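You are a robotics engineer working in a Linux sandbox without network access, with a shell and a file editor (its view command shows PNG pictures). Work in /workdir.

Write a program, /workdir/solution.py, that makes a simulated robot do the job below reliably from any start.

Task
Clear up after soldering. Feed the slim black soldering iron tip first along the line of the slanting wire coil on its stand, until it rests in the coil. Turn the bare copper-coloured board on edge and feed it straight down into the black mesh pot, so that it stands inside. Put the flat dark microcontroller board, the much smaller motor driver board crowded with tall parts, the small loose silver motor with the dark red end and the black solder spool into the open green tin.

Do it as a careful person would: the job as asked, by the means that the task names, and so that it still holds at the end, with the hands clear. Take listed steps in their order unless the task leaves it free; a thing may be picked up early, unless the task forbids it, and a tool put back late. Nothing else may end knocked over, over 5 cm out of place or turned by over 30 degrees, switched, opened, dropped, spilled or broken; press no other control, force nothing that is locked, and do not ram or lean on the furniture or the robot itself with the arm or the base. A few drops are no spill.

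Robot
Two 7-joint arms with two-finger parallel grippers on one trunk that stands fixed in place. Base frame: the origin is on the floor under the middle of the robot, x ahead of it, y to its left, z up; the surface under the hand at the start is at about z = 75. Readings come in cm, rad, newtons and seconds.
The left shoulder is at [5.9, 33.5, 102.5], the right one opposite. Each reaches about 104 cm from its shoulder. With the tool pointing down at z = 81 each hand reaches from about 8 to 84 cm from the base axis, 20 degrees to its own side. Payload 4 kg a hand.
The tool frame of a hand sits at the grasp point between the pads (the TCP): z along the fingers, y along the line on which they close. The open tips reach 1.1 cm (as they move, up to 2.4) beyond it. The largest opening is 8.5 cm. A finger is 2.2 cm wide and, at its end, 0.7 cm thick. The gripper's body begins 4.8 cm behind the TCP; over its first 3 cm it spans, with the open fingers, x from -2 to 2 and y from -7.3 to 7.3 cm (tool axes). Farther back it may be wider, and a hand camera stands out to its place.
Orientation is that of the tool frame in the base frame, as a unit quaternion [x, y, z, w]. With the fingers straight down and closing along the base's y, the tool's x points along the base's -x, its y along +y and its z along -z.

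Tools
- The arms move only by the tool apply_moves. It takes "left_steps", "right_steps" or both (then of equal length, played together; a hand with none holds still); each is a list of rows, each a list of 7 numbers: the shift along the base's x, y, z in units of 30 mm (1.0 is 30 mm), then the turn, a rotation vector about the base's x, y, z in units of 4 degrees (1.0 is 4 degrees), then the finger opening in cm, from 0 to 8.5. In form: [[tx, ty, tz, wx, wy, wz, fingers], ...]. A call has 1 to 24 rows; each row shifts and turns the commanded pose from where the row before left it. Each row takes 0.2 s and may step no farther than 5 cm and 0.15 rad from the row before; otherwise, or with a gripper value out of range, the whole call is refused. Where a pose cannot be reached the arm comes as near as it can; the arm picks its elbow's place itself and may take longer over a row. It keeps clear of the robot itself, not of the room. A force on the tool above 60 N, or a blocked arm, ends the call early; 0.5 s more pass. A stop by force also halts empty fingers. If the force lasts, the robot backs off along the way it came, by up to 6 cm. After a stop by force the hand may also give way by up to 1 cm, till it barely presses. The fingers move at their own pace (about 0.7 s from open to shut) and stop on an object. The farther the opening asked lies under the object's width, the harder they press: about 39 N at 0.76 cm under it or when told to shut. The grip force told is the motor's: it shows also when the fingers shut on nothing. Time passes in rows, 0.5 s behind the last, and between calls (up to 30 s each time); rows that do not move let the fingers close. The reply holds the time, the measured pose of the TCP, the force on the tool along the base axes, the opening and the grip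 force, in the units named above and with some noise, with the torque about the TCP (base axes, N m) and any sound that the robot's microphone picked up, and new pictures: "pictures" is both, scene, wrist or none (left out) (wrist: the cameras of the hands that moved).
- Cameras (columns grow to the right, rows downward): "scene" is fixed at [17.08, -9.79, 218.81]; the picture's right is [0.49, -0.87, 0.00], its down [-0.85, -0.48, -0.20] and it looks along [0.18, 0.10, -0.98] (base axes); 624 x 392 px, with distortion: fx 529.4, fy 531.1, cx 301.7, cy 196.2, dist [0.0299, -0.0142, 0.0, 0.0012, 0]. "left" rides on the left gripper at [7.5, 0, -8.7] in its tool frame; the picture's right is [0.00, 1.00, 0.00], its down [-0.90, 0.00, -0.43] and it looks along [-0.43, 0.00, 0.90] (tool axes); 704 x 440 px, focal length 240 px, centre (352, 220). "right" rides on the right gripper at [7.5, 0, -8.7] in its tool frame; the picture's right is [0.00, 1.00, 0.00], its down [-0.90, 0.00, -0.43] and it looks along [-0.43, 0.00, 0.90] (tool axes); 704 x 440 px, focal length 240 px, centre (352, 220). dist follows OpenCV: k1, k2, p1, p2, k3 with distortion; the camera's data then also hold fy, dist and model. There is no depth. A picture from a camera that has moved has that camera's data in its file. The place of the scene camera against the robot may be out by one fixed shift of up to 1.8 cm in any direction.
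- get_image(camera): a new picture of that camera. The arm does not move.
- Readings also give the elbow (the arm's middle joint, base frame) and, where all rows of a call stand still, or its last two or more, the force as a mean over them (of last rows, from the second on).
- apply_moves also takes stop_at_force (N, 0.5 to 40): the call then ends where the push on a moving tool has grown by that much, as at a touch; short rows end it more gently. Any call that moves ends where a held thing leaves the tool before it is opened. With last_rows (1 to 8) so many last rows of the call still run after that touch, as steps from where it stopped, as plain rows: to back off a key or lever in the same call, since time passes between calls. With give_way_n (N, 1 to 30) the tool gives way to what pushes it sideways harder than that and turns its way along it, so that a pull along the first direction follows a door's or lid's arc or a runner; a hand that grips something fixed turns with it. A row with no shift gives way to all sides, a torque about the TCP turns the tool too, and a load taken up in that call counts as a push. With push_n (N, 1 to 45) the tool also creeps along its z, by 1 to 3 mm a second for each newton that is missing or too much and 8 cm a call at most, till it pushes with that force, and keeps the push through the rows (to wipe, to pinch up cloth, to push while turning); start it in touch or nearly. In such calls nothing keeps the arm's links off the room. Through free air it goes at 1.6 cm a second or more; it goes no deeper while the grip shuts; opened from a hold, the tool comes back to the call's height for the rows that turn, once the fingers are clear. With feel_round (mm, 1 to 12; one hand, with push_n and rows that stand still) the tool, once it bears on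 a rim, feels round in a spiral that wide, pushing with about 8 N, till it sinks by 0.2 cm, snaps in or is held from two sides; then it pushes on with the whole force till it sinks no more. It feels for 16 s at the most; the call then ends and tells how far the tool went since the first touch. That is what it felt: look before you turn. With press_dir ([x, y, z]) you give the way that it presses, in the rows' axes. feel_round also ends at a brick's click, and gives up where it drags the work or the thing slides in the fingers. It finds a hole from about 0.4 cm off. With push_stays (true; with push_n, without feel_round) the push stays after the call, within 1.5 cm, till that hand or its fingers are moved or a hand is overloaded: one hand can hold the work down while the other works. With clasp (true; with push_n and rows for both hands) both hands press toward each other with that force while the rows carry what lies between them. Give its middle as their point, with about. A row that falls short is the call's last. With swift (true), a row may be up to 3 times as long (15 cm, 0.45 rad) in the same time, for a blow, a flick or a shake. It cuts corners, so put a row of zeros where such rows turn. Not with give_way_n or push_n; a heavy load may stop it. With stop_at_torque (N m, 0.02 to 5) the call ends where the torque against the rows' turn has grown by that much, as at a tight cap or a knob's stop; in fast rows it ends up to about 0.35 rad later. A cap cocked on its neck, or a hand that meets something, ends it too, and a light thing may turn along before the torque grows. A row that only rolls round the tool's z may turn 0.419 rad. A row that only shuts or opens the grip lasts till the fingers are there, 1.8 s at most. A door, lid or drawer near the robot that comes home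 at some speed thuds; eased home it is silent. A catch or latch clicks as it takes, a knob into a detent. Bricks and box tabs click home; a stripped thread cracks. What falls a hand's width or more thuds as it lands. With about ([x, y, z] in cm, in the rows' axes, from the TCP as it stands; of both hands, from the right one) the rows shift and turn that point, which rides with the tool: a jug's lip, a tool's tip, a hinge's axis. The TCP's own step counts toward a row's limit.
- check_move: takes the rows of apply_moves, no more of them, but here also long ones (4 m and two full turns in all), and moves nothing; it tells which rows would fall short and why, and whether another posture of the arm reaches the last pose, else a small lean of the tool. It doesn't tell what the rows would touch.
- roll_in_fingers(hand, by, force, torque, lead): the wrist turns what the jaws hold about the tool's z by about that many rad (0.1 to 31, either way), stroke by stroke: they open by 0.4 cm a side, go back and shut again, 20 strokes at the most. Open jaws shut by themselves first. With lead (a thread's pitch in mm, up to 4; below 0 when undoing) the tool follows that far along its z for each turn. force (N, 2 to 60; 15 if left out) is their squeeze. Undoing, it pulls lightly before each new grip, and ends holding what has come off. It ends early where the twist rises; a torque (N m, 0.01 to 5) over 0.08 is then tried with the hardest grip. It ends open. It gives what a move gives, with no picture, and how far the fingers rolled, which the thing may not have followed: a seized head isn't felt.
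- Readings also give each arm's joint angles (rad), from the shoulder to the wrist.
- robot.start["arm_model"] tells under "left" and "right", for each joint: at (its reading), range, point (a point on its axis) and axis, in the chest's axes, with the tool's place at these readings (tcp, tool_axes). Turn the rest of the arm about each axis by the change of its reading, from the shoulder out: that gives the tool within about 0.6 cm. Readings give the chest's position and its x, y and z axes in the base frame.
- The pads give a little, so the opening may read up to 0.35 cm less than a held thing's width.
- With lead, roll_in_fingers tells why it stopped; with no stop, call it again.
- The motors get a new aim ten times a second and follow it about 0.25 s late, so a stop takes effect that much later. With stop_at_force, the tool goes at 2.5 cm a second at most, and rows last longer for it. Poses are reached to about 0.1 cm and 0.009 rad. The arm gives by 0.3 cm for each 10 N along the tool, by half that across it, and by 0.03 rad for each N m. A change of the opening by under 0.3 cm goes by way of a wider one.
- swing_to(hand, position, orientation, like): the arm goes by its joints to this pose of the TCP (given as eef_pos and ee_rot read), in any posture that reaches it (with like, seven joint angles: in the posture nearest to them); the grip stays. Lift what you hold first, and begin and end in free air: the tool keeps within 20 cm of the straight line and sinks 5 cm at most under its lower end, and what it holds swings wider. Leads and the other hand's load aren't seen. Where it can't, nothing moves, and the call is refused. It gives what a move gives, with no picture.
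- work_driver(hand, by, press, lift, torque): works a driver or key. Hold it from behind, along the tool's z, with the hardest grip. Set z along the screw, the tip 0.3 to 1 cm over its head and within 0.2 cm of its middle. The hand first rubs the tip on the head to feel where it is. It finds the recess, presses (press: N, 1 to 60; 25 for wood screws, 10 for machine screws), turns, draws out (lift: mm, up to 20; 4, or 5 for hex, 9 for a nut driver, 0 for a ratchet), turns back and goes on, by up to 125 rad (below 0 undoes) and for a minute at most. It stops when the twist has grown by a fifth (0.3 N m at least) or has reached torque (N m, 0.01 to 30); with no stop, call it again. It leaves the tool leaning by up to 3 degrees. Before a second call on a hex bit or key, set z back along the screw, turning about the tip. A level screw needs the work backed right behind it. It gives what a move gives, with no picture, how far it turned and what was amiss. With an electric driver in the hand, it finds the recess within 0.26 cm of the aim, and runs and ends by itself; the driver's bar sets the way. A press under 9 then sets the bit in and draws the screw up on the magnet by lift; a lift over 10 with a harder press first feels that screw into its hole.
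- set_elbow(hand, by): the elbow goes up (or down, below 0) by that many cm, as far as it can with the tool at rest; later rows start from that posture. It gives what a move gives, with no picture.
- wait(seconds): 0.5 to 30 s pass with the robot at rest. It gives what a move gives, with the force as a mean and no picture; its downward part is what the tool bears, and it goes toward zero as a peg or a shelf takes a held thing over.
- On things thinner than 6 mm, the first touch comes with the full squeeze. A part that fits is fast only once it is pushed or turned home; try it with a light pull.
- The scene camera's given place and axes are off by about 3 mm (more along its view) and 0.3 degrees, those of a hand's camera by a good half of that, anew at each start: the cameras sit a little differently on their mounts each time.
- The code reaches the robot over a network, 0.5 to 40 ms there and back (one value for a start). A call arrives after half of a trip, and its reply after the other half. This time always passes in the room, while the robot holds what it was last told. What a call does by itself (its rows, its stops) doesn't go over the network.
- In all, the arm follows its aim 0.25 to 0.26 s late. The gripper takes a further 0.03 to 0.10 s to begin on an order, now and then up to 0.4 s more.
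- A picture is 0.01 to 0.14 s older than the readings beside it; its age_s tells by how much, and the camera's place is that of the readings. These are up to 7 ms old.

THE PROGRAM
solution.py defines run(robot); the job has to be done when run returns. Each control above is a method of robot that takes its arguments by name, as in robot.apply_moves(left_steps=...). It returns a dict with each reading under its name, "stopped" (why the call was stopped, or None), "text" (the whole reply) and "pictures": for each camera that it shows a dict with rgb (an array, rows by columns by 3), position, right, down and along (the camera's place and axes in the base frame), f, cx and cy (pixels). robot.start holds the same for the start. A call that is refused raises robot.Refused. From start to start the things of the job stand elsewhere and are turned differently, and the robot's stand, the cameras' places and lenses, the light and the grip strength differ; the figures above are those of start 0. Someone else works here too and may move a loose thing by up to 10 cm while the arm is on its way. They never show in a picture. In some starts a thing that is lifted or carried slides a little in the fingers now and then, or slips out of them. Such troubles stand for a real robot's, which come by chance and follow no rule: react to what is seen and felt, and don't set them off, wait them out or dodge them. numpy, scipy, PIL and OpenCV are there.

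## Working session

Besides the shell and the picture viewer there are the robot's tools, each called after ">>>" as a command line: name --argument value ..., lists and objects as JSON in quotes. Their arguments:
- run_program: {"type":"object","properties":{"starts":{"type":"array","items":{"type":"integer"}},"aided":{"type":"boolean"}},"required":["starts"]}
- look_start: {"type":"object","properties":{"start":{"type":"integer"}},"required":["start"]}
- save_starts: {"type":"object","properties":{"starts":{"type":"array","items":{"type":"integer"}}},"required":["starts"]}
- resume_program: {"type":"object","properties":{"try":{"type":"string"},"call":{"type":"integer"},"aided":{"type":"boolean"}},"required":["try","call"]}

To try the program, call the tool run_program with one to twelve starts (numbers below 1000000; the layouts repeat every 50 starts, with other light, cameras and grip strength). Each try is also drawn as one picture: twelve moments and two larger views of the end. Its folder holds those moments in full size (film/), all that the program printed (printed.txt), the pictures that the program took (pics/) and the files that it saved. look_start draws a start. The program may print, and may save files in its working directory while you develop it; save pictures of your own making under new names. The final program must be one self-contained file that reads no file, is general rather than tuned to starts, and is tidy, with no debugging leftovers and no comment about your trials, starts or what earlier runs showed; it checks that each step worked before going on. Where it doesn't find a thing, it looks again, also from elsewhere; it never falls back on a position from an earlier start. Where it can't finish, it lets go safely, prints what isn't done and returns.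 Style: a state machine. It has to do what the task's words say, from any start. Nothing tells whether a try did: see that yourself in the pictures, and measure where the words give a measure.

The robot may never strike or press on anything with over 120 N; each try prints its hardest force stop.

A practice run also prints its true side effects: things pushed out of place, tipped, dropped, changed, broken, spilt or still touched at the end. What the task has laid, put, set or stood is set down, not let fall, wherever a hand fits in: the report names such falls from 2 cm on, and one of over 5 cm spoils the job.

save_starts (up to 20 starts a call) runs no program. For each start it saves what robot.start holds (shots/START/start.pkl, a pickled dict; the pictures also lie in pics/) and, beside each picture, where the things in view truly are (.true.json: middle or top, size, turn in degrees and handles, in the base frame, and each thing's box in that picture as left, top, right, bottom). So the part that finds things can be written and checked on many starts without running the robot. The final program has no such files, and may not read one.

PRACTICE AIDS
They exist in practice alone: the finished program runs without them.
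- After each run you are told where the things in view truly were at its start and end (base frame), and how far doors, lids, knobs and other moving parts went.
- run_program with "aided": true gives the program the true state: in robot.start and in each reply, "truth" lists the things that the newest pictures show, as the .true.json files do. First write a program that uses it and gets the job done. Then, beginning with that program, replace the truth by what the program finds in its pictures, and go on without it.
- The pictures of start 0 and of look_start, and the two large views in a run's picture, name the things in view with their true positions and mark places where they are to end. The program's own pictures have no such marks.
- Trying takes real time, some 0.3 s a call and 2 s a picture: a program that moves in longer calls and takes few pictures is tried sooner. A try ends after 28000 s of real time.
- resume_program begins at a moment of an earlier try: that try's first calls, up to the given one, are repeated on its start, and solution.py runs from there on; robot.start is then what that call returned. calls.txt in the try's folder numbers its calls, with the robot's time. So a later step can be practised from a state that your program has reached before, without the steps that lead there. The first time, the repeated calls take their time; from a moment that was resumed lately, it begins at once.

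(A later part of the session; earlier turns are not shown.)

```bash
cd /workdir && cat src/a_head.py src/d_arm.py src/z_dev.py
```

```text
"""Clears the bench after soldering.

The iron is fed into the coil of its stand, the copper board is stood in the mesh pot, and the
controller, the driver board, the motor and the spool are set into the tin. Everything is found
with the two hand cameras. Lengths are in cm, in the base frame; angles are in degrees unless
a name says otherwise.
"""
import contextlib
import functools
import heapq
import itertools
from dataclasses import dataclass, field, replace

import cv2
import numpy as np
from scipy import ndimage
from scipy.optimize import least_squares, minimize
from scipy.sparse.csgraph import connected_components
from scipy.spatial import cKDTree
from scipy.spatial.transform import Rotation

BENCH = 75.0                                    # height of the bench top
WORK_AREA = (28.0, -68.0, 92.0, 68.0)           # x0, y0, x1, y1 of all that the hands can reach
UP = np.array([0.0, 0.0, 1.0])


# ---------------------------------------------------------------- geometry

def unit(v):
    v = np.asarray(v, float)
    return v / np.linalg.norm(v)


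def wrap(angle, period=360.0):
    return (angle + period / 2) % period - period / 2


def turn(axis, angle):
    """Rotation matrix for a turn about an axis."""
    return cv2.Rodrigues(unit(axis) * np.radians(angle))[0]


def heading(angle):
    return np.array([np.cos(np.radians(angle)), np.sin(np.radians(angle)), 0.0])


def bearing(v):
    return float(np.degrees(np.arctan2(v[1], v[0])))


def ramp(x, low, high):
    return np.minimum(np.maximum((x - low) / (high - low), 0), 1)


def cheapest_first(options, surcharge):
    """Yields (cost, option) by rising cost, and works out the dear part of a cost only where it matters.

    The options come as (cost, option), by rising cost; those with no finite cost are left out.
    """
    judged = []
    for count, (cost, option) in enumerate(options):
        while judged and judged[0][0] <= cost:
            yield heapq.heappop(judged)[::2]
        if np.isfinite(cost):
            heapq.heappush(judged, (cost + surcharge(option), count, option))
    yield from (entry[::2] for entry in sorted(judged) if np.isfinite(entry[0]))


def by_cost(options):
    return sorted((option for option in options if np.isfinite(option[0])), key=lambda option: option[0])


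@dataclass(frozen=True)
class Pose:
    p: np.ndarray
    R: np.ndarray = field(default_factory=lambda: np.eye(3))

    def __matmul__(self, other):
        return Pose(self.p + self.R @ other.p, self.R @ other.R)

    def inverse(self):
        return Pose(-self.R.T @ self.p, self.R.T)

    def apply(self, points):
        return np.asarray(points, float) @ self.R.T + self.p

    def local(self, points):
        return (np.asarray(points, float) - self.p) @ self.R

    def shifted(self, by):
        return Pose(self.p + by, self.R)

    def back(self, distance):
        """The pose drawn back along its own z."""
        return self.shifted(-distance * self.R[:, 2])

    def gap(self, other):
        """Distance and angle to another pose."""
        angle = np.arccos(min(1.0, max(-1.0, (np.sum(self.R * other.R) - 1) / 2)))
        return float(np.linalg.norm(self.p - other.p)), float(np.degrees(angle))

    def resembles(self, other, within):
        """Whether another pose is this near; five degrees count as a centimetre."""
        distance, angle = self.gap(other)
        return distance + angle / 5 < within

    @property
    def yaw(self):
        return bearing(self.R[:, 0])


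def standing(x, y, yaw, z=BENCH):
    """Pose of a thing that rests on a level surface."""
    return Pose(np.array([x, y, z], float), turn(UP, yaw))


def pointing_down(azimuth, pitch=0.0, roll=0.0):
    """Tool axes with the camera side toward `azimuth`; a positive pitch tips the fingers that way."""
    level = np.column_stack([heading(azimuth), heading(azimuth - 90), -UP])
    return level @ turn([0, 1, 0], pitch) @ turn([1, 0, 0], roll)


# ---------------------------------------------------------------- the hands

USUAL_POSTURE = [0.0, 0.3, 0.0, 1.3, 0.0, 1.5, 0.0]         # joint angles in rad: elbow up, camera ahead


class Trouble(Exception):
    """A step went wrong and has to be taken up again."""


class Dropped(Trouble):
    def __init__(self, match):
        super().__init__(f'the {match.model.name} left the fingers')
        self.match = match


def swing_and_azimuth(R):
    """Splits tool axes into the lean from straight down (a rotation vector) and the turn about the vertical."""
    size = np.hypot(R[0, 2], R[1, 2])
    swing = np.array([R[1, 2], -R[0, 2], 0.0]) * np.arctan2(size, -R[2, 2]) / max(size, 1e-9)
    return swing, bearing(cv2.Rodrigues(-swing)[0] @ R[:, 0])


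def perch(y):
    """A pose high over the bench, where an arm has room to change its posture."""
    return Pose(np.array([47.0, np.clip(y, -34, 34), 114.0]), pointing_down(0))


class Hand:
    """One arm with its gripper and camera."""

    def __init__(self, robot, side, readings):
        self.robot, self.side, self.readings = robot, side, readings
        self.sign = 1 if side == 'left' else -1
        self.shoulder = np.array([5.9, 33.5 * self.sign, 102.5])
        self.home = Pose(np.array([40.0, 42.0 * self.sign, 106.0]), pointing_down(0))
        self.aim = 8.5                          # the opening last asked for
        self.load = None
        self.mount = Pose(np.zeros(3))
        self.bench_colour = np.full(3, 40.0)

    @property
    def pose(self):
        return Pose(np.array(self.readings[f'{self.side}_eef_pos'], float),
                    Rotation.from_quat(self.readings[f'{self.side}_ee_rot']).as_matrix())

    @property
    def width(self):
        return float(np.clip(self.readings[f'{self.side}_grip_width'], 0, 8.5))

    @property
    def winding(self):
        """How far the shoulder has turned round or the wrist has flipped over; from 1 on it hampers the arm."""
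        q = self.readings[f'{self.side}_joint angles']
        return max(abs(q[0]), abs(q[4]) if q[5] < -0.3 else 0) / 1.9

    def body(self):
        """Points on the hand and on what it holds."""
        points = [edge_points(gripper_boxes(round(self.width, 1)), 1.2)]
        if self.load:
            points.append(self.load.pose.apply(SURFACES[self.load.model]))
        return self.pose.apply(np.vstack(points))

    def outward(self, pose):
        """From the shoulder to the wrist."""
        return pose.back(31).p - self.shoulder

    def azimuth(self, pose):
        """The camera side's azimuth, counted so that it never passes the wrist's stop."""
        arm = bearing(self.outward(pose))
        return arm + wrap(swing_and_azimuth(pose.R)[1] - arm)

    def strain(self, pose):
        """How near a pose lies to the arm's limits; infinite beyond them."""
        arm = self.outward(pose)
        span = np.linalg.norm(arm)
        twist = abs(self.azimuth(pose) - bearing(arm))
        if not 25 < span < 71.5 or twist > 150:
            return np.inf
        dip = np.degrees(np.arccos((span ** 2 + 31.4 ** 2 - 42.1 ** 2) / (2 * span * 31.4)))
        forearm = turn([-arm[1], arm[0], 0], dip) @ arm / span
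        bend = np.degrees(np.arccos(np.clip(forearm @ pose.R[:, 2], -1, 1)))
        if bend > 110:
            return np.inf
        return float(ramp(span, 65, 71.5) + ramp(twist, 90, 150) + ramp(bend, 95, 110) + ramp(bend, 20, 0))

    def between(self, a, b, step, angle, eased=False):
        """Poses from a to b, no farther apart than this step and angle."""
        swings = [swing_and_azimuth(pose.R)[0] for pose in (a, b)]
        first, last = self.azimuth(a), self.azimuth(b)
        total = np.degrees(np.linalg.norm(swings[1] - swings[0])) + abs(last - first)
        count = max(np.linalg.norm(b.p - a.p) / step, total / angle, 1e-3)
        shares = np.linspace(0, 1, int(np.ceil(count * (1.5 if eased else 1))) + 1)[1:]
        if eased:
            shares = shares ** 2 * (3 - 2 * shares)
        return [Pose(a.p + (b.p - a.p) * t, cv2.Rodrigues(swings[0] * (1 - t) + swings[1] * t)[0]
                     @ pointing_down(first + (last - first) * t)) for t in shares]

    def rows(self, poses):
        chain = [self.pose, *poses]
        return [[*map(float, (b.p - a.p) / 3), *map(float, np.degrees(Rotation.from_matrix(b.R @ a.R.T).as_rotvec()) / 4),
                 float(self.aim)] for a, b in zip(chain, chain[1:])]

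    def can_follow(self, waypoints):
        """Asks the robot whether the arm gets through these poses."""
        try:
            reply = self.robot.check_move(**{f'{self.side}_steps': self.rows(self.path(waypoints, 40, 50)[:24])})
        except self.robot.Refused:
            return False
        return not reply.get(f'{self.side} hand would fall short')

    def play(self, rows, guard=None):
        """Plays rows; tells whether the guard force ended them."""
        for first in range(0, len(rows), 24):
            options = {'stop_at_force': guard} if guard else {}
            reply = self.robot.apply_moves(**{f'{self.side}_steps': rows[first:first + 24]}, **options)
            self.readings.update(reply)
            stopped = reply['stopped'] or ''
            emptied = 'held thing left' in stopped
            if self.load and (emptied or self.width < self.aim + min(0.2, self.load.width / 2)):
                load, self.load = self.load, None
                raise Dropped(Match(load.model, self.pose @ load.pose, 0.0))
            if self.load and self.width < self.load.width - 0.55:
                self.load = replace(self.load, width=self.width)
                raise Trouble(f'the {self.load.model.name} has turned in the fingers')
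            if emptied:
                break
            if stopped and guard:
                return True
            if stopped:
                raise Trouble(f'the {self.side} arm was stopped')
        return False

    def path(self, waypoints, step, angle, eased=False):
        chain = [self.pose, *waypoints]
        return [pose for a, b in zip(chain, chain[1:]) for pose in self.between(a, b, step, angle, eased)]

    def move(self, *waypoints):
        """Goes through free air."""
        step, angle = (3.0, 7.0) if self.load else (4.5, 8.0)
        self.play(self.rows(self.path(waypoints, step, angle, eased=True)))
        distance, angle = self.pose.gap(waypoints[-1])
        if distance > 1.2 or angle > 5:
            raise Trouble(f'the {self.side} arm fell short')

    def swing(self, goal):
        """Goes by the joints into the arm's usual posture, if the robot finds a way there."""
        with contextlib.suppress(self.robot.Refused):
            self.readings.update(self.robot.swing_to(hand=self.side, position=goal.p.tolist(), like=USUAL_POSTURE,
                                                     orientation=Rotation.from_matrix(goal.R).as_quat().tolist()))

    def untwist(self, height):
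        """Goes to this height while the last joint turns to the middle of its range."""
        here, twist = self.pose, np.degrees(self.readings[f'{self.side}_joint angles'][6]) * self.sign
        self.play(self.rows([Pose(here.p + (height - here.p[2]) * t * UP, here.R @ turn(UP, -twist * t))
                             for t in np.linspace(0, 1, 25)[1:]]))

    def settle(self, goal, tolerance=0.08):
        """Takes out the small error that a move leaves."""
        for _ in range(3):
            distance, angle = self.pose.gap(goal)
            if distance > tolerance or angle > 5 * tolerance:
                self.play(self.rows([*self.between(self.pose, goal, 1.0, 3.0), goal]))

    def glide(self, *waypoints, step=1.2):
        """Goes gently, close by other things."""
        self.play(self.rows(self.path(waypoints, step, 4.0, eased=True)))

    def creep(self, *waypoints, step, guard):
        """Goes slowly and stops at a touch; tells whether it did."""
        return self.play(self.rows([*self.path(waypoints, step, 2.0), waypoints[-1]]), guard)

    def fingers(self, opening):
        self.aim = float(np.clip(opening, 0, 8.5))
        self.play(self.rows([self.pose] * 3))

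    def let_go(self, spare):
        self.load = None
        self.fingers(self.width + spare)

    def look(self):
        picture = self.robot.get_image(camera=self.side)['pictures'][self.side]
        return View(picture, self.mount, self.bench_colour, self.width, self.load)



# ---- development tracing
import pickle, time, traceback, functools
TR={'tin':'battery tin','board':'copper perfboard','pot':'pen pot','stand':'iron stand','iron':'cordless soldering iron','controller':'microcontroller board','driver':'motor driver board','motor':'small brushed motor','spool':'solder spool'}
RESUME=None; LIMIT=650
def pm(m): return m and (MODELS.index(m.model),m.pose.p,m.pose.R)
def snapshot(j):
    return dict(things={k:pm(m) for k,m in j.world.things.items()},clutter=j.world.clutter,spots=j.world.free_spots,done=set(j.done),litter=j.world.litter,fallen=set(j.world.fallen),roll=j.roll,lost=pm(j.lost),step=j.step,subject=j.subject,hand=j.hand.side,
      hands={h.side:dict(mount=(h.mount.p,h.mount.R),colour=h.bench_colour,aim=h.aim,load=h.load and (*pm(h.load),h.load.width)) for h in j.hands})
def restore(j,s):
    j.world.things={k:Match(MODELS[v[0]],Pose(v[1],v[2]),1.0) for k,v in s['things'].items()}; j.world.clutter=s['clutter'].astype(float); j.world.free_spots=s['spots']
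    j.world.litter=s.get('litter',j.world.litter); j.world.fallen=s.get('fallen',set()); j.roll=s.get('roll',0); l=s.get('lost'); j.lost=l and Match(MODELS[l[0]],Pose(l[1],l[2]),0); j.done=s['done']; j.step=s['step']; j.subject=s['subject']; j.hand=getattr(j,s['hand'])
    for h in j.hands:
        d=s['hands'][h.side]; h.mount=Pose(*d['mount']); h.bench_colour=d['colour']; h.aim=d['aim']; l=d['load']; h.load=l and Load(MODELS[l[0]],Pose(l[1],l[2]),l[3])
class Spy:
    def __init__(s,robot):
        s.r=robot; s.start=robot.start; s.Refused=robot.Refused; s.log=[]; s.snaps={}; s.held={}; s.q={}; s.qs=[]; s.n=RESUME[0] if RESUME else 0; s.files=0; s.truth={}; s.last=robot.start; s.state=''; s.job=None; s.note(robot.start); s.t0=time.process_time()
    def note(s,rep):
        for x in rep.get('truth') or []:
            k=x['name']+('_top' if 'top' in x else ''); o=s.truth.get(k)
            if o and k in TR.values() and 'centre' in x and np.linalg.norm(np.subtract(o['centre'],x['centre']))>0.25 and x['centre'][2]<82 and not any(h.load and TR[h.load.model.name]==k for h in s.job.hands): print('   TRUTH',k,o['centre'],'->',x['centre'],x['yaw'],x.get('tilt'))
            s.truth[k]=x
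        if 'clock' in rep: s.last=rep
        if s.n>LIMIT+(RESUME[0] if RESUME else 0): raise RuntimeError('call limit')
        for h in ('left','right'):
            q=rep.get(h+'_joint angles')
            if q is not None: s.qs.append((s.n,h,q,rep[h+'_eef_pos'],rep[h+'_ee_rot']))
            if q is not None and (q[5]<-0.3)!=s.q.get(h+'w',False): s.q[h+'w']=q[5]<-0.3; print(f'   [{s.n}] WRIST',h,np.round(q,1))
            if q is not None and abs(q[0])>1.7 and abs(abs(q[0])-s.q.get(h,0))>0.35: s.q[h]=abs(q[0]); print(f'   [{s.n}] Q',h,np.round(q,1),rep[h+'_eef_pos'])
        for h in s.job.hands if s.job and 'left_eef_pos' in rep else ():
            t=h.load and [x for x in rep.get('truth') or [] if x['name']==TR[h.load.model.name] and 'centre' in x]
            if not h.load: s.held.pop(h.side,None)
            if t:
                tool=Pose(np.array(rep[h.side+'_eef_pos']),Rotation.from_quat(rep[h.side+'_ee_rot']).as_matrix()); P=tool@h.load.pose; t=t[0]
                d=(t['centre']-P.apply([0,0,h.load.model.size[2]/2]))@tool.R
                a=t.get('tilt',0)-np.degrees(np.arccos(min(1,abs(P.R[2,0 if h.load.model.name=='iron' else 2])))); a=a if t.get('tilt',0)<=90 else 0
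                o=s.held.get(h.side)
                if o is None or np.linalg.norm(o[0]-d)>0.22 or abs(o[1]-a)>3: print(f'   [{s.n}] HELD {h.load.model.name} off',d.round(2),round(a,1),'w',rep[h.side+'_grip_width'],'z',round(P.p[2],1)); s.held[h.side]=d,a
        return rep
    def apply_moves(s,**k):
        s.n+=1; rep=s.note(s.r.apply_moves(**k)); h='left' if 'left_steps' in k else 'right'
        if rep['stopped']: print(f"   [{s.n}] {rep['clock']} {h} {rep['stopped'][:60]} p{rep[h+'_eef_pos']} F{rep[h+'_contact_force']} w{rep[h+'_grip_width']}")
        for w in ('thud','click','crack','sound','heard'):
            if w in rep['text']: i=rep['text'].index(w); print('   SOUND',rep['text'][max(0,i-30):i+60].replace('\n',' ')); break
        return rep
    def swing_to(s,**k):
        s.n+=1; rep=s.note(s.r.swing_to(**k)); print(f'   [{s.n}] SWING',rep['text'][:100],rep[k['hand']+'_joint angles']); return rep
    def check_move(s,**k):
        s.n+=1; rep=s.r.check_move(**k)
        if 'short' in rep['text']: print(f'   [{s.n}] check',rep['text'][:170])
        return rep
    def get_image(s,camera):
        s.n+=1; rep=s.note(s.r.get_image(camera=camera)); pic=dict(rep['pictures'][camera]); pic['png']=cv2.imencode('.png',pic.pop('rgb'))[1]
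        h=s.job.left if camera=='left' else s.job.right
        s.log.append(dict(tag=s.state,n=s.n,cam=camera,pic=pic,truth=dict(s.truth),width=h.width,tool=(h.pose.p,h.pose.R),mount=(h.mount.p,h.mount.R),colour=h.bench_colour,subject=s.job.subject,
            load=h.load and (MODELS.index(h.load.model),h.load.pose.p,h.load.pose.R,h.load.width),things={k:(MODELS.index(m.model),m.pose.p,m.pose.R) for k,m in s.job.world.things.items()}))
        if len(s.log)>=25: s.flush()
        return rep
    def flush(s):
        pickle.dump(s.log,open(f'log{s.files:02d}.pkl','wb')); s.files+=1; s.log=[]
def trace(spy):
    def state(n):
        f=getattr(Job,n)
        def g(self):
            spy.snaps[spy.n]=(n,snapshot(self)); spy.state=n; print(f'[{spy.n}] {n} {self.step}/{self.subject} t={spy.last["clock"]} cpu={time.process_time()-spy.t0:.0f}'); return f(self)
        setattr(Job,n,g)
    for n in 'survey move_aside take_iron aim_iron feed_iron leave_iron take_board hand_over feed_board check_board take_part place_part check_part recover find_lost review finish'.split(): state(n)
    def show(m):
        if m is None: return 'None'
        t=spy.truth.get(TR[m.model.name]); e=''
        if t and spy.start.get('truth'): e=f" err {(m.pose.p[:2]-t['centre'][:2]).round(2)} {wrap(m.pose.yaw-t['yaw']-90*(m.model.name=='iron'),m.model.period or 1):.1f}"
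        return f'{m.model.name}#{MODELS.index(m.model)} {m.score:.2f} seen {m.seen:.2f} {m.pose.p.round(2)} {m.pose.yaw:.0f}{e}'
    def after(cls,n,say):
        f=getattr(cls,n)
        def g(*a,**k):
            r=f(*a,**k); say(r,*a); return r
        setattr(cls,n,g)
    after(World,'spot',lambda r,w,name,views,around,radius: print(f'   [{spy.n}] spot r{radius} v{len(views)}',show(r)))
    def mapped(r,w,*a):
        for m in w.things.values(): print('   survey',show(m))
        pickle.dump((w.clutter,w.free_spots),open('clutter.pkl','wb')); print('   clutter',len(w.clutter),'spots',len(w.free_spots))
    after(World,'map_clutter',mapped)
    after(Job,'calibrate',lambda r,j,h,p: print('   mount',h.side,h.mount.p.round(2),np.degrees(Rotation.from_matrix(h.mount.R).as_rotvec()).round(2)))
    after(Sight,'shift',lambda r,s,m,p: print(f'   [{spy.n}] shift',{3:'coil',4:'handle'}[len(m)],r[0][:2].round(2),round(r[1],2)))
    after(Job,'board_lean',lambda r,j: print(f'   [{spy.n}] lean',r))
    after(World,'covered',lambda r,*a: print(f'   [{spy.n}] covered',r))
    after(Job,'in_place',lambda r,j,n,v: print(f'   [{spy.n}] in_place',n,r))
    after(Hand,'fingers',lambda r,h,o: print(f"   [{spy.n}] fingers {h.side} {o:.2f} w{h.width} g{spy.last[h.side+'_grip_force']} F{spy.last[h.side+'_contact_force']} p{h.pose.p} z{h.pose.R[:,2].round(2)} az{h.azimuth(h.pose):.0f}"))
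import builtins
def run(robot):
    global print
    print=functools.partial(builtins.print,file=open('log.txt','w'),flush=True)
    spy=Spy(robot); trace(spy); job=spy.job=Job(spy)
    try:
        if RESUME:
            restore(job,pickle.loads(RESUME[2])); job.run(getattr(job,RESUME[1]))
        else: job.run()
    except Exception: builtins.print(traceback.format_exc()[-600:]); print(traceback.format_exc())
    spy.flush(); pickle.dump(spy.snaps,open("snaps.pkl","wb")); pickle.dump(spy.qs,open("qs.pkl","wb"))
    for k in TR.values():
        t=spy.truth.get(k)
        if t and k in (TR['iron'],TR['board']): print('END',k,t['centre'],t['yaw'],t.get('tilt'))
    builtins.print('setbacks',{k:v for k,v in job.setbacks.items() if v},'done',len(job.done),'cpu',round(time.process_time()))
```

```bash
cd /workdir && cat src/c_vision.py
```

```text
# ---------------------------------------------------------------- pictures

LAST_ROW = 336                                  # below this row a picture shows little but the gripper


class View:
    """A hand camera's picture, in log colours relative to the bench, with the camera's pose."""

    def __init__(self, picture, mount, bench_colour, opening, load=None):
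        u, _, v = np.linalg.svd(np.column_stack([picture[k] for k in ('right', 'down', 'along')]))
        self.nominal = Pose(np.array(picture['position'], float), u @ v)
        self.tool = self.nominal @ CAMERA.inverse()
        self.K = np.array([[picture['f'], 0, picture['cx'] - 0.5], [0, picture['f'], picture['cy'] - 0.5], [0, 0, 1]])
        self.rgb = picture['rgb'][:LAST_ROW + 2].copy()
        self.correct(mount, bench_colour)
        self.past_fingers = np.zeros(self.rgb.shape[:2], np.uint8)
        self.past_fingers[2:LAST_ROW, 2:-2] = 1
        for box, side in itertools.product(gripper_boxes(opening)[:6], (1, -1)):
            self.hide(self.past_fingers, self.tool.apply(corners(box) * (1, side, 1)), 5)
        self.free = self.past_fingers.copy()    # pixels that neither the hand nor its load hides
        if load:
            self.hide(self.free, (self.tool @ load.pose).apply(corners(bounds(load.model))), 10)

    def correct(self, mount, bench_colour):
        self.pose = self.nominal @ mount
        self.image = np.log((self.rgb / bench_colour + 0.15) / 1.15).astype(np.float32)

    def hide(self, mask, points, margin):
        hull = cv2.convexHull(np.clip(self.project(points), -3000, 3000).astype(np.int32))
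        cv2.fillConvexPoly(mask, hull, 0)
        cv2.polylines(mask, [hull], True, 0, 2 * margin)

    def project(self, points):
        q = self.pose.local(points) @ self.K.T
        return q[..., :2] / np.maximum(q[..., 2:], 1e-3)

    def rays(self, pixels, pose=None):
        return np.column_stack([pixels, np.ones(len(pixels))]) @ np.linalg.inv(self.K).T @ (pose or self.pose).R.T

    def hit(self, pixels, z, pose=None):
        """Where the rays through these pixels meet a level plane."""
        pose = pose or self.pose
        rays = self.rays(pixels, pose)
        return pose.p + rays * ((z - pose.p[2]) / rays[:, 2:])

    def homography(self, z):
        """Maps (x, y, 1) on a level plane to pixels."""
        return self.K @ self.pose.R.T @ np.column_stack([[1, 0, 0], [0, 1, 0], z * UP - self.pose.p])

    def footprint(self, z):
        """Bounds of what the camera sees steeply enough of a level plane."""
        rays = self.rays(np.mgrid[0:705:16, 0:LAST_ROW + 1:12].reshape(2, -1).T)
        rays = rays[rays[:, 2] < -0.55 * np.linalg.norm(rays, axis=1)]
        spots = self.pose.p[:2] + rays[:, :2] * (z - self.pose.p[2]) / rays[:, 2:]
        return (*(spots.min(axis=0) - 2), *(spots.max(axis=0) + 2)) if len(spots) else (0, 0, 0, 0)

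    def flatten(self, z, grid):
        """The picture laid on a level plane, and how far each cell of it is to be trusted."""
        to_pixels = self.homography(z) @ grid.matrix
        flags = cv2.WARP_INVERSE_MAP | cv2.INTER_LINEAR
        image = cv2.warpPerspective(self.image, to_pixels, grid.shape[::-1], flags=flags, borderMode=cv2.BORDER_REPLICATE)
        free = cv2.warpPerspective(self.free, to_pixels, grid.shape[::-1], flags=flags)
        dx, dy, dz = grid.xs[None, :] - self.pose.p[0], grid.ys[:, None] - self.pose.p[1], z - self.pose.p[2]
        ahead = dx * self.pose.R[0, 2] + dy * self.pose.R[1, 2] + dz * self.pose.R[2, 2] > 0
        steep = -dz / np.sqrt(dx ** 2 + dy ** 2 + dz ** 2)
        return image, (free * ahead * ramp(steep, 0.62, 0.95)).astype(np.float32)


class Grid:
    """Cells on a level plane; columns run along x, rows along y."""

    def __init__(self, x0, y0, x1, y1, per_cm):
        self.origin, self.per_cm = np.array([x0, y0], float), per_cm
        self.xs = x0 + np.arange(round((x1 - x0) * per_cm)) / per_cm
        self.ys = y0 + np.arange(round((y1 - y0) * per_cm)) / per_cm
        self.shape = len(self.ys), len(self.xs)
        self.matrix = np.array([[1 / per_cm, 0, x0], [0, 1 / per_cm, y0], [0, 0, 1]])

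    def crop(self, bounds):
        """The part of the grid within these bounds, and its cells."""
        (i0, i1), (j0, j1) = np.searchsorted(self.xs, bounds[::2]), np.searchsorted(self.ys, bounds[1::2])
        corners = self.origin + np.array([[i0, j0], [i1, j1]]) / self.per_cm
        return Grid(*corners.ravel(), self.per_cm), np.s_[j0:j1, i0:i1]

    def sample(self, image, points):
        cells = ((np.asarray(points)[:, :2] - self.origin) * self.per_cm).T[::-1]
        return ndimage.map_coordinates(image, cells, order=1, mode='nearest')


def bench_colour(views):
    """The usual colour of the bench in pictures that look down on it."""
    pixels = np.mgrid[8:700:8, 8:230:8].reshape(2, -1).T
    samples = []
    for view in views:
        x, y = view.hit(pixels, BENCH).T[:2]
        u, v = pixels[(x > 48) & (x < 72) & (abs(y) < 45)].T
        samples.append(view.rgb[v, u])
    return np.maximum(np.median(np.vstack(samples), axis=0), 5)


CUES = ('edge', 'edge45', 'busy', 'green', 'copper', 'blue', 'red', 'brass', 'white', 'dark', 'coloured')


def cue_maps(image, trust, per_cm):
    """How much each cell of a flattened picture looks like each of the things' materials."""
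    def top_hat(x, width):
        side = int(width * per_cm) | 1
        return cv2.morphologyEx(x, cv2.MORPH_TOPHAT, np.ones((side, side), np.uint8))

    light = cv2.transform(image, np.full((1, 3), 1 / 3))
    soft = cv2.GaussianBlur(image, (0, 0), 0.06 * per_cm)
    a, b = soft[..., 0] - soft[..., 1], soft[..., 2] - soft[..., 1]
    smooth = cv2.GaussianBlur(light, (0, 0), 0.05 * per_cm + 0.2)
    gx, gy = (cv2.Scharr(smooth, cv2.CV_32F, *d) for d in ((1, 0), (0, 1)))
    energy = gx * gx + gy * gy
    quiet = max(np.median(energy[trust > 0][::3]), 1e-6)
    edge = energy + 8 * quiet
    chroma = cv2.magnitude(a, b)
    return {
        'edge': (gx * gx - gy * gy) / edge,
        'edge45': 2 * gx * gy / edge,
        'busy': ramp(np.sqrt(energy) * per_cm / 32, 0.4, 1.6),
        'green': ramp(-a, 0.06, 0.14) * ramp(-b, 0.12, 0.25),
        'copper': ramp(a, 0.08, 0.18) * ramp(-b, 0.2, 0.32) * ramp(light, 0.45, 0.8),
        'blue': ramp(b - a, 0.06, 0.18) * ramp(b, -0.1, -0.02),
        'red': ramp(a, 0.08, 0.3) * ramp(a + b, 0.0, 0.15),
        'brass': ramp(top_hat(a - b, 2.4), 0.12, 0.45) * ramp(a - b, 0.1, 0.35),
        'white': ramp(top_hat(light, 3.4), 0.3, 0.8) * ramp(light, 0.2, 0.6) * ramp(chroma, 0.3, 0.18),
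        'dark': ramp(light, 0.75, 0.3),
        'coloured': ramp(chroma, 0.15, 0.3)}


@dataclass(frozen=True)
class Match:
    model: Model
    pose: Pose
    score: float
    seen: float = 1.0                           # the share of the thing that was in view

    @property
    def odds(self):
        return self.score / self.model.sure

    @property
    def sure(self):
        return self.odds >= 1


def combine(marks, values):
    """Weighted geometric mean over the expected marks, lowered by those that should be absent."""
    norm = sum(m.weight for m in marks if not m.absent)
    logs = [m.weight * np.log(np.clip(1 - v if m.absent else v + 0.02, 0.02, 1)) for m, v in zip(marks, values)]
    return np.exp(sum(logs) / norm)


def climb(score, start, step):
    """The nearest peak of a function of a few variables."""
    simplex = np.vstack([start, start + step * np.eye(len(start))])
    best = minimize(lambda v: -score(v), start, method='Nelder-Mead',
                    options=dict(initial_simplex=simplex, xatol=0.004, fatol=1e-4))
    return best.x, -best.fun


class Evidence:
    """Cues from several views, fused on level planes, and the search for things in them."""

    def __init__(self, views, area, per_cm):
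        self.views, self.grid, self.planes = views, Grid(*area, per_cm), {}

    def plane(self, z):
        """The cue maps at one height; the last few are kept."""
        z = round(z, 2)
        self.planes[z] = self.planes.pop(z, None) or self.fuse(z)
        if len(self.planes) > 6:
            del self.planes[next(iter(self.planes))]
        return self.planes[z]

    def fuse(self, z):
        total = np.full(self.grid.shape, 0.03, np.float32)
        sums = {cue: np.zeros_like(total) for cue in CUES}
        for view in self.views:
            part, cells = self.grid.crop(view.footprint(z))
            if min(part.shape) < 8:
                continue
            image, trust = view.flatten(z, part)
            if not trust.any():
                continue
            total[cells] += trust
            for cue, value in cue_maps(image, trust, self.grid.per_cm).items():
                sums[cue][cells] += value * trust
        return {cue: value / total for cue, value in sums.items()} | {'seen': 1 - 0.03 / total}

    @staticmethod
    def terms(mark, yaw):
        """A mark turned by yaw: its points and, for each cue map, the points' weights."""
        c, s = heading(yaw)[:2]
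        points = mark.points @ [[c, s], [-s, c]]
        share = np.full(len(points), 1 / len(points))
        if mark.normals is None:
            return points, {mark.cue: share}
        double = 2 * (mark.normals + np.radians(yaw))
        return points, {'edge': share * np.cos(double), 'edge45': share * np.sin(double)}

    def values(self, model, x, y, yaw, floor):
        """For each mark: its cue's mean where it is in view, and how much of it is."""
        values, shares = [], []
        for mark in model.marks:
            points, weights = self.terms(mark, yaw)
            plane, points = self.plane(floor + mark.z), points + (x, y)
            shares.append(self.grid.sample(plane['seen'], points).mean())
            values.append(sum(self.grid.sample(plane[c], points) @ w for c, w in weights.items()) / max(shares[-1], 0.2))
        return values, shares

    def polish(self, model, x, y, yaw, floor, thorough=False):
        """The best match near this pose; a thorough search also tries the poses round it and the thing turned about."""
        lever = np.radians(model.radius)
        start = np.array([x, y, yaw * lever])

        def score(v):
            values = self.values(model, v[0], v[1], v[2] / lever, floor)[0]
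            return combine(model.marks, values) * (1 - 0.01 * np.sum((v - start)[:2] ** 2))

        starts = [start]
        for about in np.arange(0, model.period, 180) if thorough else ():
            nearby = start + (0, 0, about * lever) + 0.35 * (np.array(list(np.ndindex(3, 3, 3))) - 1)
            starts += sorted(nearby, key=score)[-2:]
        (x, y, turned), top = max((climb(score, v, 0.15) for v in starts), key=lambda peak: peak[1])
        seen = np.mean(self.values(model, x, y, turned / lever, floor)[1])
        return Match(model, standing(x, y, turned / lever, floor), float(top), float(seen))

    def search(self, model, floor=BENCH, count=1, allowed=None):
        """The best matches of a model, the best first."""
        skip = max(1, round(self.grid.per_cm / 4))
        per_cm = self.grid.per_cm / skip
        xs, ys = np.meshgrid(self.grid.xs[::skip], self.grid.ys[::skip])
        pad = int(model.radius * per_cm) + 2
        coarse = {(cue, mark.z): np.pad(cv2.GaussianBlur(image, (0, 0), 0.4 * skip)[::skip, ::skip], pad)
                  for mark in model.marks for cue, image in self.plane(floor + mark.z).items() if cue.startswith(mark.cue)}
        steps = max(1, int(np.radians(model.period) * model.radius / 0.6))
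        best = best_yaw = 0
        for yaw in np.arange(steps) * model.period / steps:
            values = []
            for mark in model.marks:
                points, weights = self.terms(mark, yaw)
                chosen = np.unique(np.linspace(0, len(points) - 1, 31 if steps > 1 else 97).astype(int))
                cells = np.round(points[chosen] * per_cm).astype(int) + pad
                value = np.zeros(xs.shape, np.float32)
                for cue, weight in weights.items():
                    for (i, j), w in zip(cells, weight[chosen] * len(points) / len(chosen)):
                        cv2.scaleAdd(coarse[cue, mark.z][j:j + xs.shape[0], i:i + xs.shape[1]], w, value, value)
                values.append(value)
            score = combine(model.marks, values)
            best_yaw, best = np.where(score > best, yaw, best_yaw), np.maximum(score, best)
        if allowed is not None:
            best = best * allowed(xs, ys)
        matches = []
        for _ in range(count + 1):
            peak = np.unravel_index(best.argmax(), best.shape)
            if best[peak] > 0:
                matches.append(self.polish(model, xs[peak], ys[peak], best_yaw[peak], floor))
            best = best * (np.hypot(xs - xs[peak], ys - ys[peak]) > max(2.5, 0.7 * model.radius))
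        return sorted(matches, key=lambda m: -m.score * min(1, m.seen / 0.8))[:count]


def refined(match, views, per_cm, thorough=False):
    """A match fitted anew to these views."""
    (x, y, z), half = match.pose.p, match.model.radius + 3
    evidence = Evidence(views, (x - half, y - half, x + half, y + half), per_cm)
    return evidence.polish(match.model, x, y, match.pose.yaw, z, thorough)


class Sight:
    """Cues in one picture, for a thing that doesn't lie level."""

    def __init__(self, view, point):
        self.view = view
        per_cm = view.K[0, 0] / view.pose.local(point)[2]
        self.cues = cue_maps(view.image, view.past_fingers, per_cm) | {'seen': np.float32(view.past_fingers)}

    def values(self, marks, pose):
        values = []
        for mark in marks:
            points = np.column_stack([mark.points, np.full(len(mark.points), mark.z)])
            pixels = self.view.project(pose.apply(points))

            def at(cue):
                return ndimage.map_coordinates(self.cues[cue], pixels.T[::-1], order=1)

            value = at(mark.cue)
            if mark.normals is not None:
                along = np.column_stack([-np.sin(mark.normals), np.cos(mark.normals), 0 * mark.normals])
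                du, dv = (self.view.project(pose.apply(points + 0.05 * along)) - pixels).T
                double = 2 * np.arctan2(du, -dv)
                value = value * np.cos(double) + at('edge45') * np.sin(double)
            seen = at('seen')
            values.append(value @ seen / max(seen.sum(), 0.2 * len(seen)))
        return values

    def score(self, marks, pose):
        return float(combine(marks, self.values(marks, pose)))

    def facing(self, pose):
        """The pose of the iron or its coil, rolled about its line until the marks face the camera."""
        middle = pose.apply(SHOULDER * UP)
        y = unit(np.cross(self.view.pose.p - middle, pose.R[:, 0]))
        R = np.column_stack([pose.R[:, 0], y, np.cross(pose.R[:, 0], y)])
        return Pose(middle - R @ (SHOULDER * UP), R)

    def shift(self, marks, pose):
        """The level shift from this pose at which the marks show best, and how well they do."""
        def score(v):
            return self.score(marks, pose.shifted([*v, 0])) * ramp(np.hypot(*v), 1.8, 1.2)

        best, top = climb(score, np.array(max(itertools.product(np.linspace(-0.8, 0.8, 9), repeat=2), key=score)), 0.1)
        return np.array([*best, 0]), top


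def stereo_points(views, top=104.0):
    """Points on whatever rises from the bench, where neighbouring views agree on its height."""
    shrink = np.array([[0.5, 0, -0.25], [0, 0.5, -0.25], [0, 0, 1]])
    small = [cv2.resize(v.image.mean(axis=2)[:236], None, fx=0.5, fy=0.5, interpolation=cv2.INTER_AREA) for v in views]
    size = small[0].shape[::-1]

    def local(x):
        return cv2.blur(x, (5, 5))

    points = []
    for view, image in zip(views, small):
        near = np.argsort([np.linalg.norm(v.pose.p - view.pose.p) for v in views])[1:6]
        eye = view.pose.p[2]
        heights = eye - 1 / np.linspace(1 / (eye - BENCH + 3), 1 / (eye - top), 150)
        mean = local(image)
        spread = np.sqrt(np.maximum(local(image * image) - mean * mean, 0))
        volume = []
        for z in heights:
            likeness = []
            for k in near:
                to_other = shrink @ views[k].homography(z) @ np.linalg.inv(shrink @ view.homography(z))
                other = cv2.warpPerspective(small[k], to_other, size, flags=cv2.WARP_INVERSE_MAP | cv2.INTER_LINEAR, borderValue=9)
                other_mean = local(other)
                power = spread * spread + local(other * other) - other_mean * other_mean
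                match = 2 * (local(image * other) - mean * other_mean) / (power + 0.002)
                likeness.append(match - np.minimum(abs(mean - other_mean) * 1.5, 2))
            first = second = np.full(image.shape, -1, np.float32)
            for x in likeness:
                first, second = np.maximum(first, x), np.maximum(second, np.minimum(first, x))
            volume.append((first + second) / 2)
        volume = np.array(volume)
        level, best = volume.argmax(axis=0), volume.max(axis=0)
        rival = functools.reduce(np.maximum, (np.where(abs(k - level) > 4, layer, -1) for k, layer in enumerate(volume)))
        rows, cols = np.nonzero((spread > 0.05) & (best > 0.7) & (best - rival > 0.12) & (heights[level] > BENCH + 1.7))
        points.append(view.hit(np.column_stack([cols, rows]) * 2 + 0.5, heights[level[rows, cols]][:, None]))
    trees = [cKDTree(p) for p in points]
    cloud = np.vstack(points)
    witnesses = sum(np.isfinite(tree.query(cloud, distance_upper_bound=0.7)[0]) for tree in trees)
    return np.unique(np.round(cloud[witnesses >= 2] / 0.7), axis=0) * 0.7


def calibrate(views, centre):
    """How a camera sits on its mount, from the bench's grain seen by it from several sides."""
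    per_cm, half, slack = 14, 20, 11
    grid = Grid(centre[0] - 22, centre[1] - 22, centre[0] + 22, centre[1] + 22, per_cm)
    flats = []
    for view in views:
        image, trust = view.flatten(BENCH, grid)
        light = image.mean(axis=2)
        inside = cv2.erode((trust > 0.3).astype(np.uint8), np.ones((2 * (half + slack) + 1,) * 2, np.uint8), borderValue=0)
        flats.append((cv2.GaussianBlur(light, (0, 0), 1.4) - cv2.GaussianBlur(light, (0, 0), 7), inside))
    pairs = []
    for i, j in itertools.combinations(range(len(views)), 2):
        found = []
        for row, col in np.argwhere((flats[i][1] & flats[j][1])[::half, ::half]) * half:
            wide = half + slack
            piece = flats[i][0][row - half:row + half + 1, col - half:col + half + 1]
            fit = cv2.matchTemplate(flats[j][0][row - wide:row + wide + 1, col - wide:col + wide + 1], piece, cv2.TM_CCOEFF_NORMED)
            _, top, _, (u, v) = cv2.minMaxLoc(fit)
            if piece.std() < 0.06 and top > 0.7 and 0 < min(u, v) and max(u, v) < 2 * slack:
                du, dv = ((a - b) / (2 * (a + b - 2 * top)) for a, b in (fit[v, [u - 1, u + 1]], fit[[v - 1, v + 1], u]))
                here = np.array([grid.xs[col], grid.ys[row], BENCH])
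                there = here + np.array([u + du - slack, v + dv - slack, 0]) / per_cm
                found.append((views[i].project(here), views[j].project(there)))
        if found:
            pairs.append((views[i], views[j], np.array(found)))

    def mount(d):
        return Pose(d[:3], Rotation.from_rotvec(d[3:]).as_matrix())

    def misfit(d):
        parts = [d[:3] / 0.17, d[3:] / 0.003]
        for a, b, pixels in pairs:
            gaps = (a.hit(pixels[:, 0], BENCH, a.nominal @ mount(d)) - b.hit(pixels[:, 1], BENCH, b.nominal @ mount(d)))[:, :2] / 0.03
            parts.append((gaps / (1 + gaps ** 2) ** 0.25).ravel() * np.sqrt(6 / (len(pixels) + 5)))
        return np.concatenate(parts)

    fit = least_squares(misfit, np.zeros(6), x_scale=[1, 1, 1, 0.02, 0.02, 0.02])
    return mount(fit.x), sum(len(px) for _, _, px in pairs)
```

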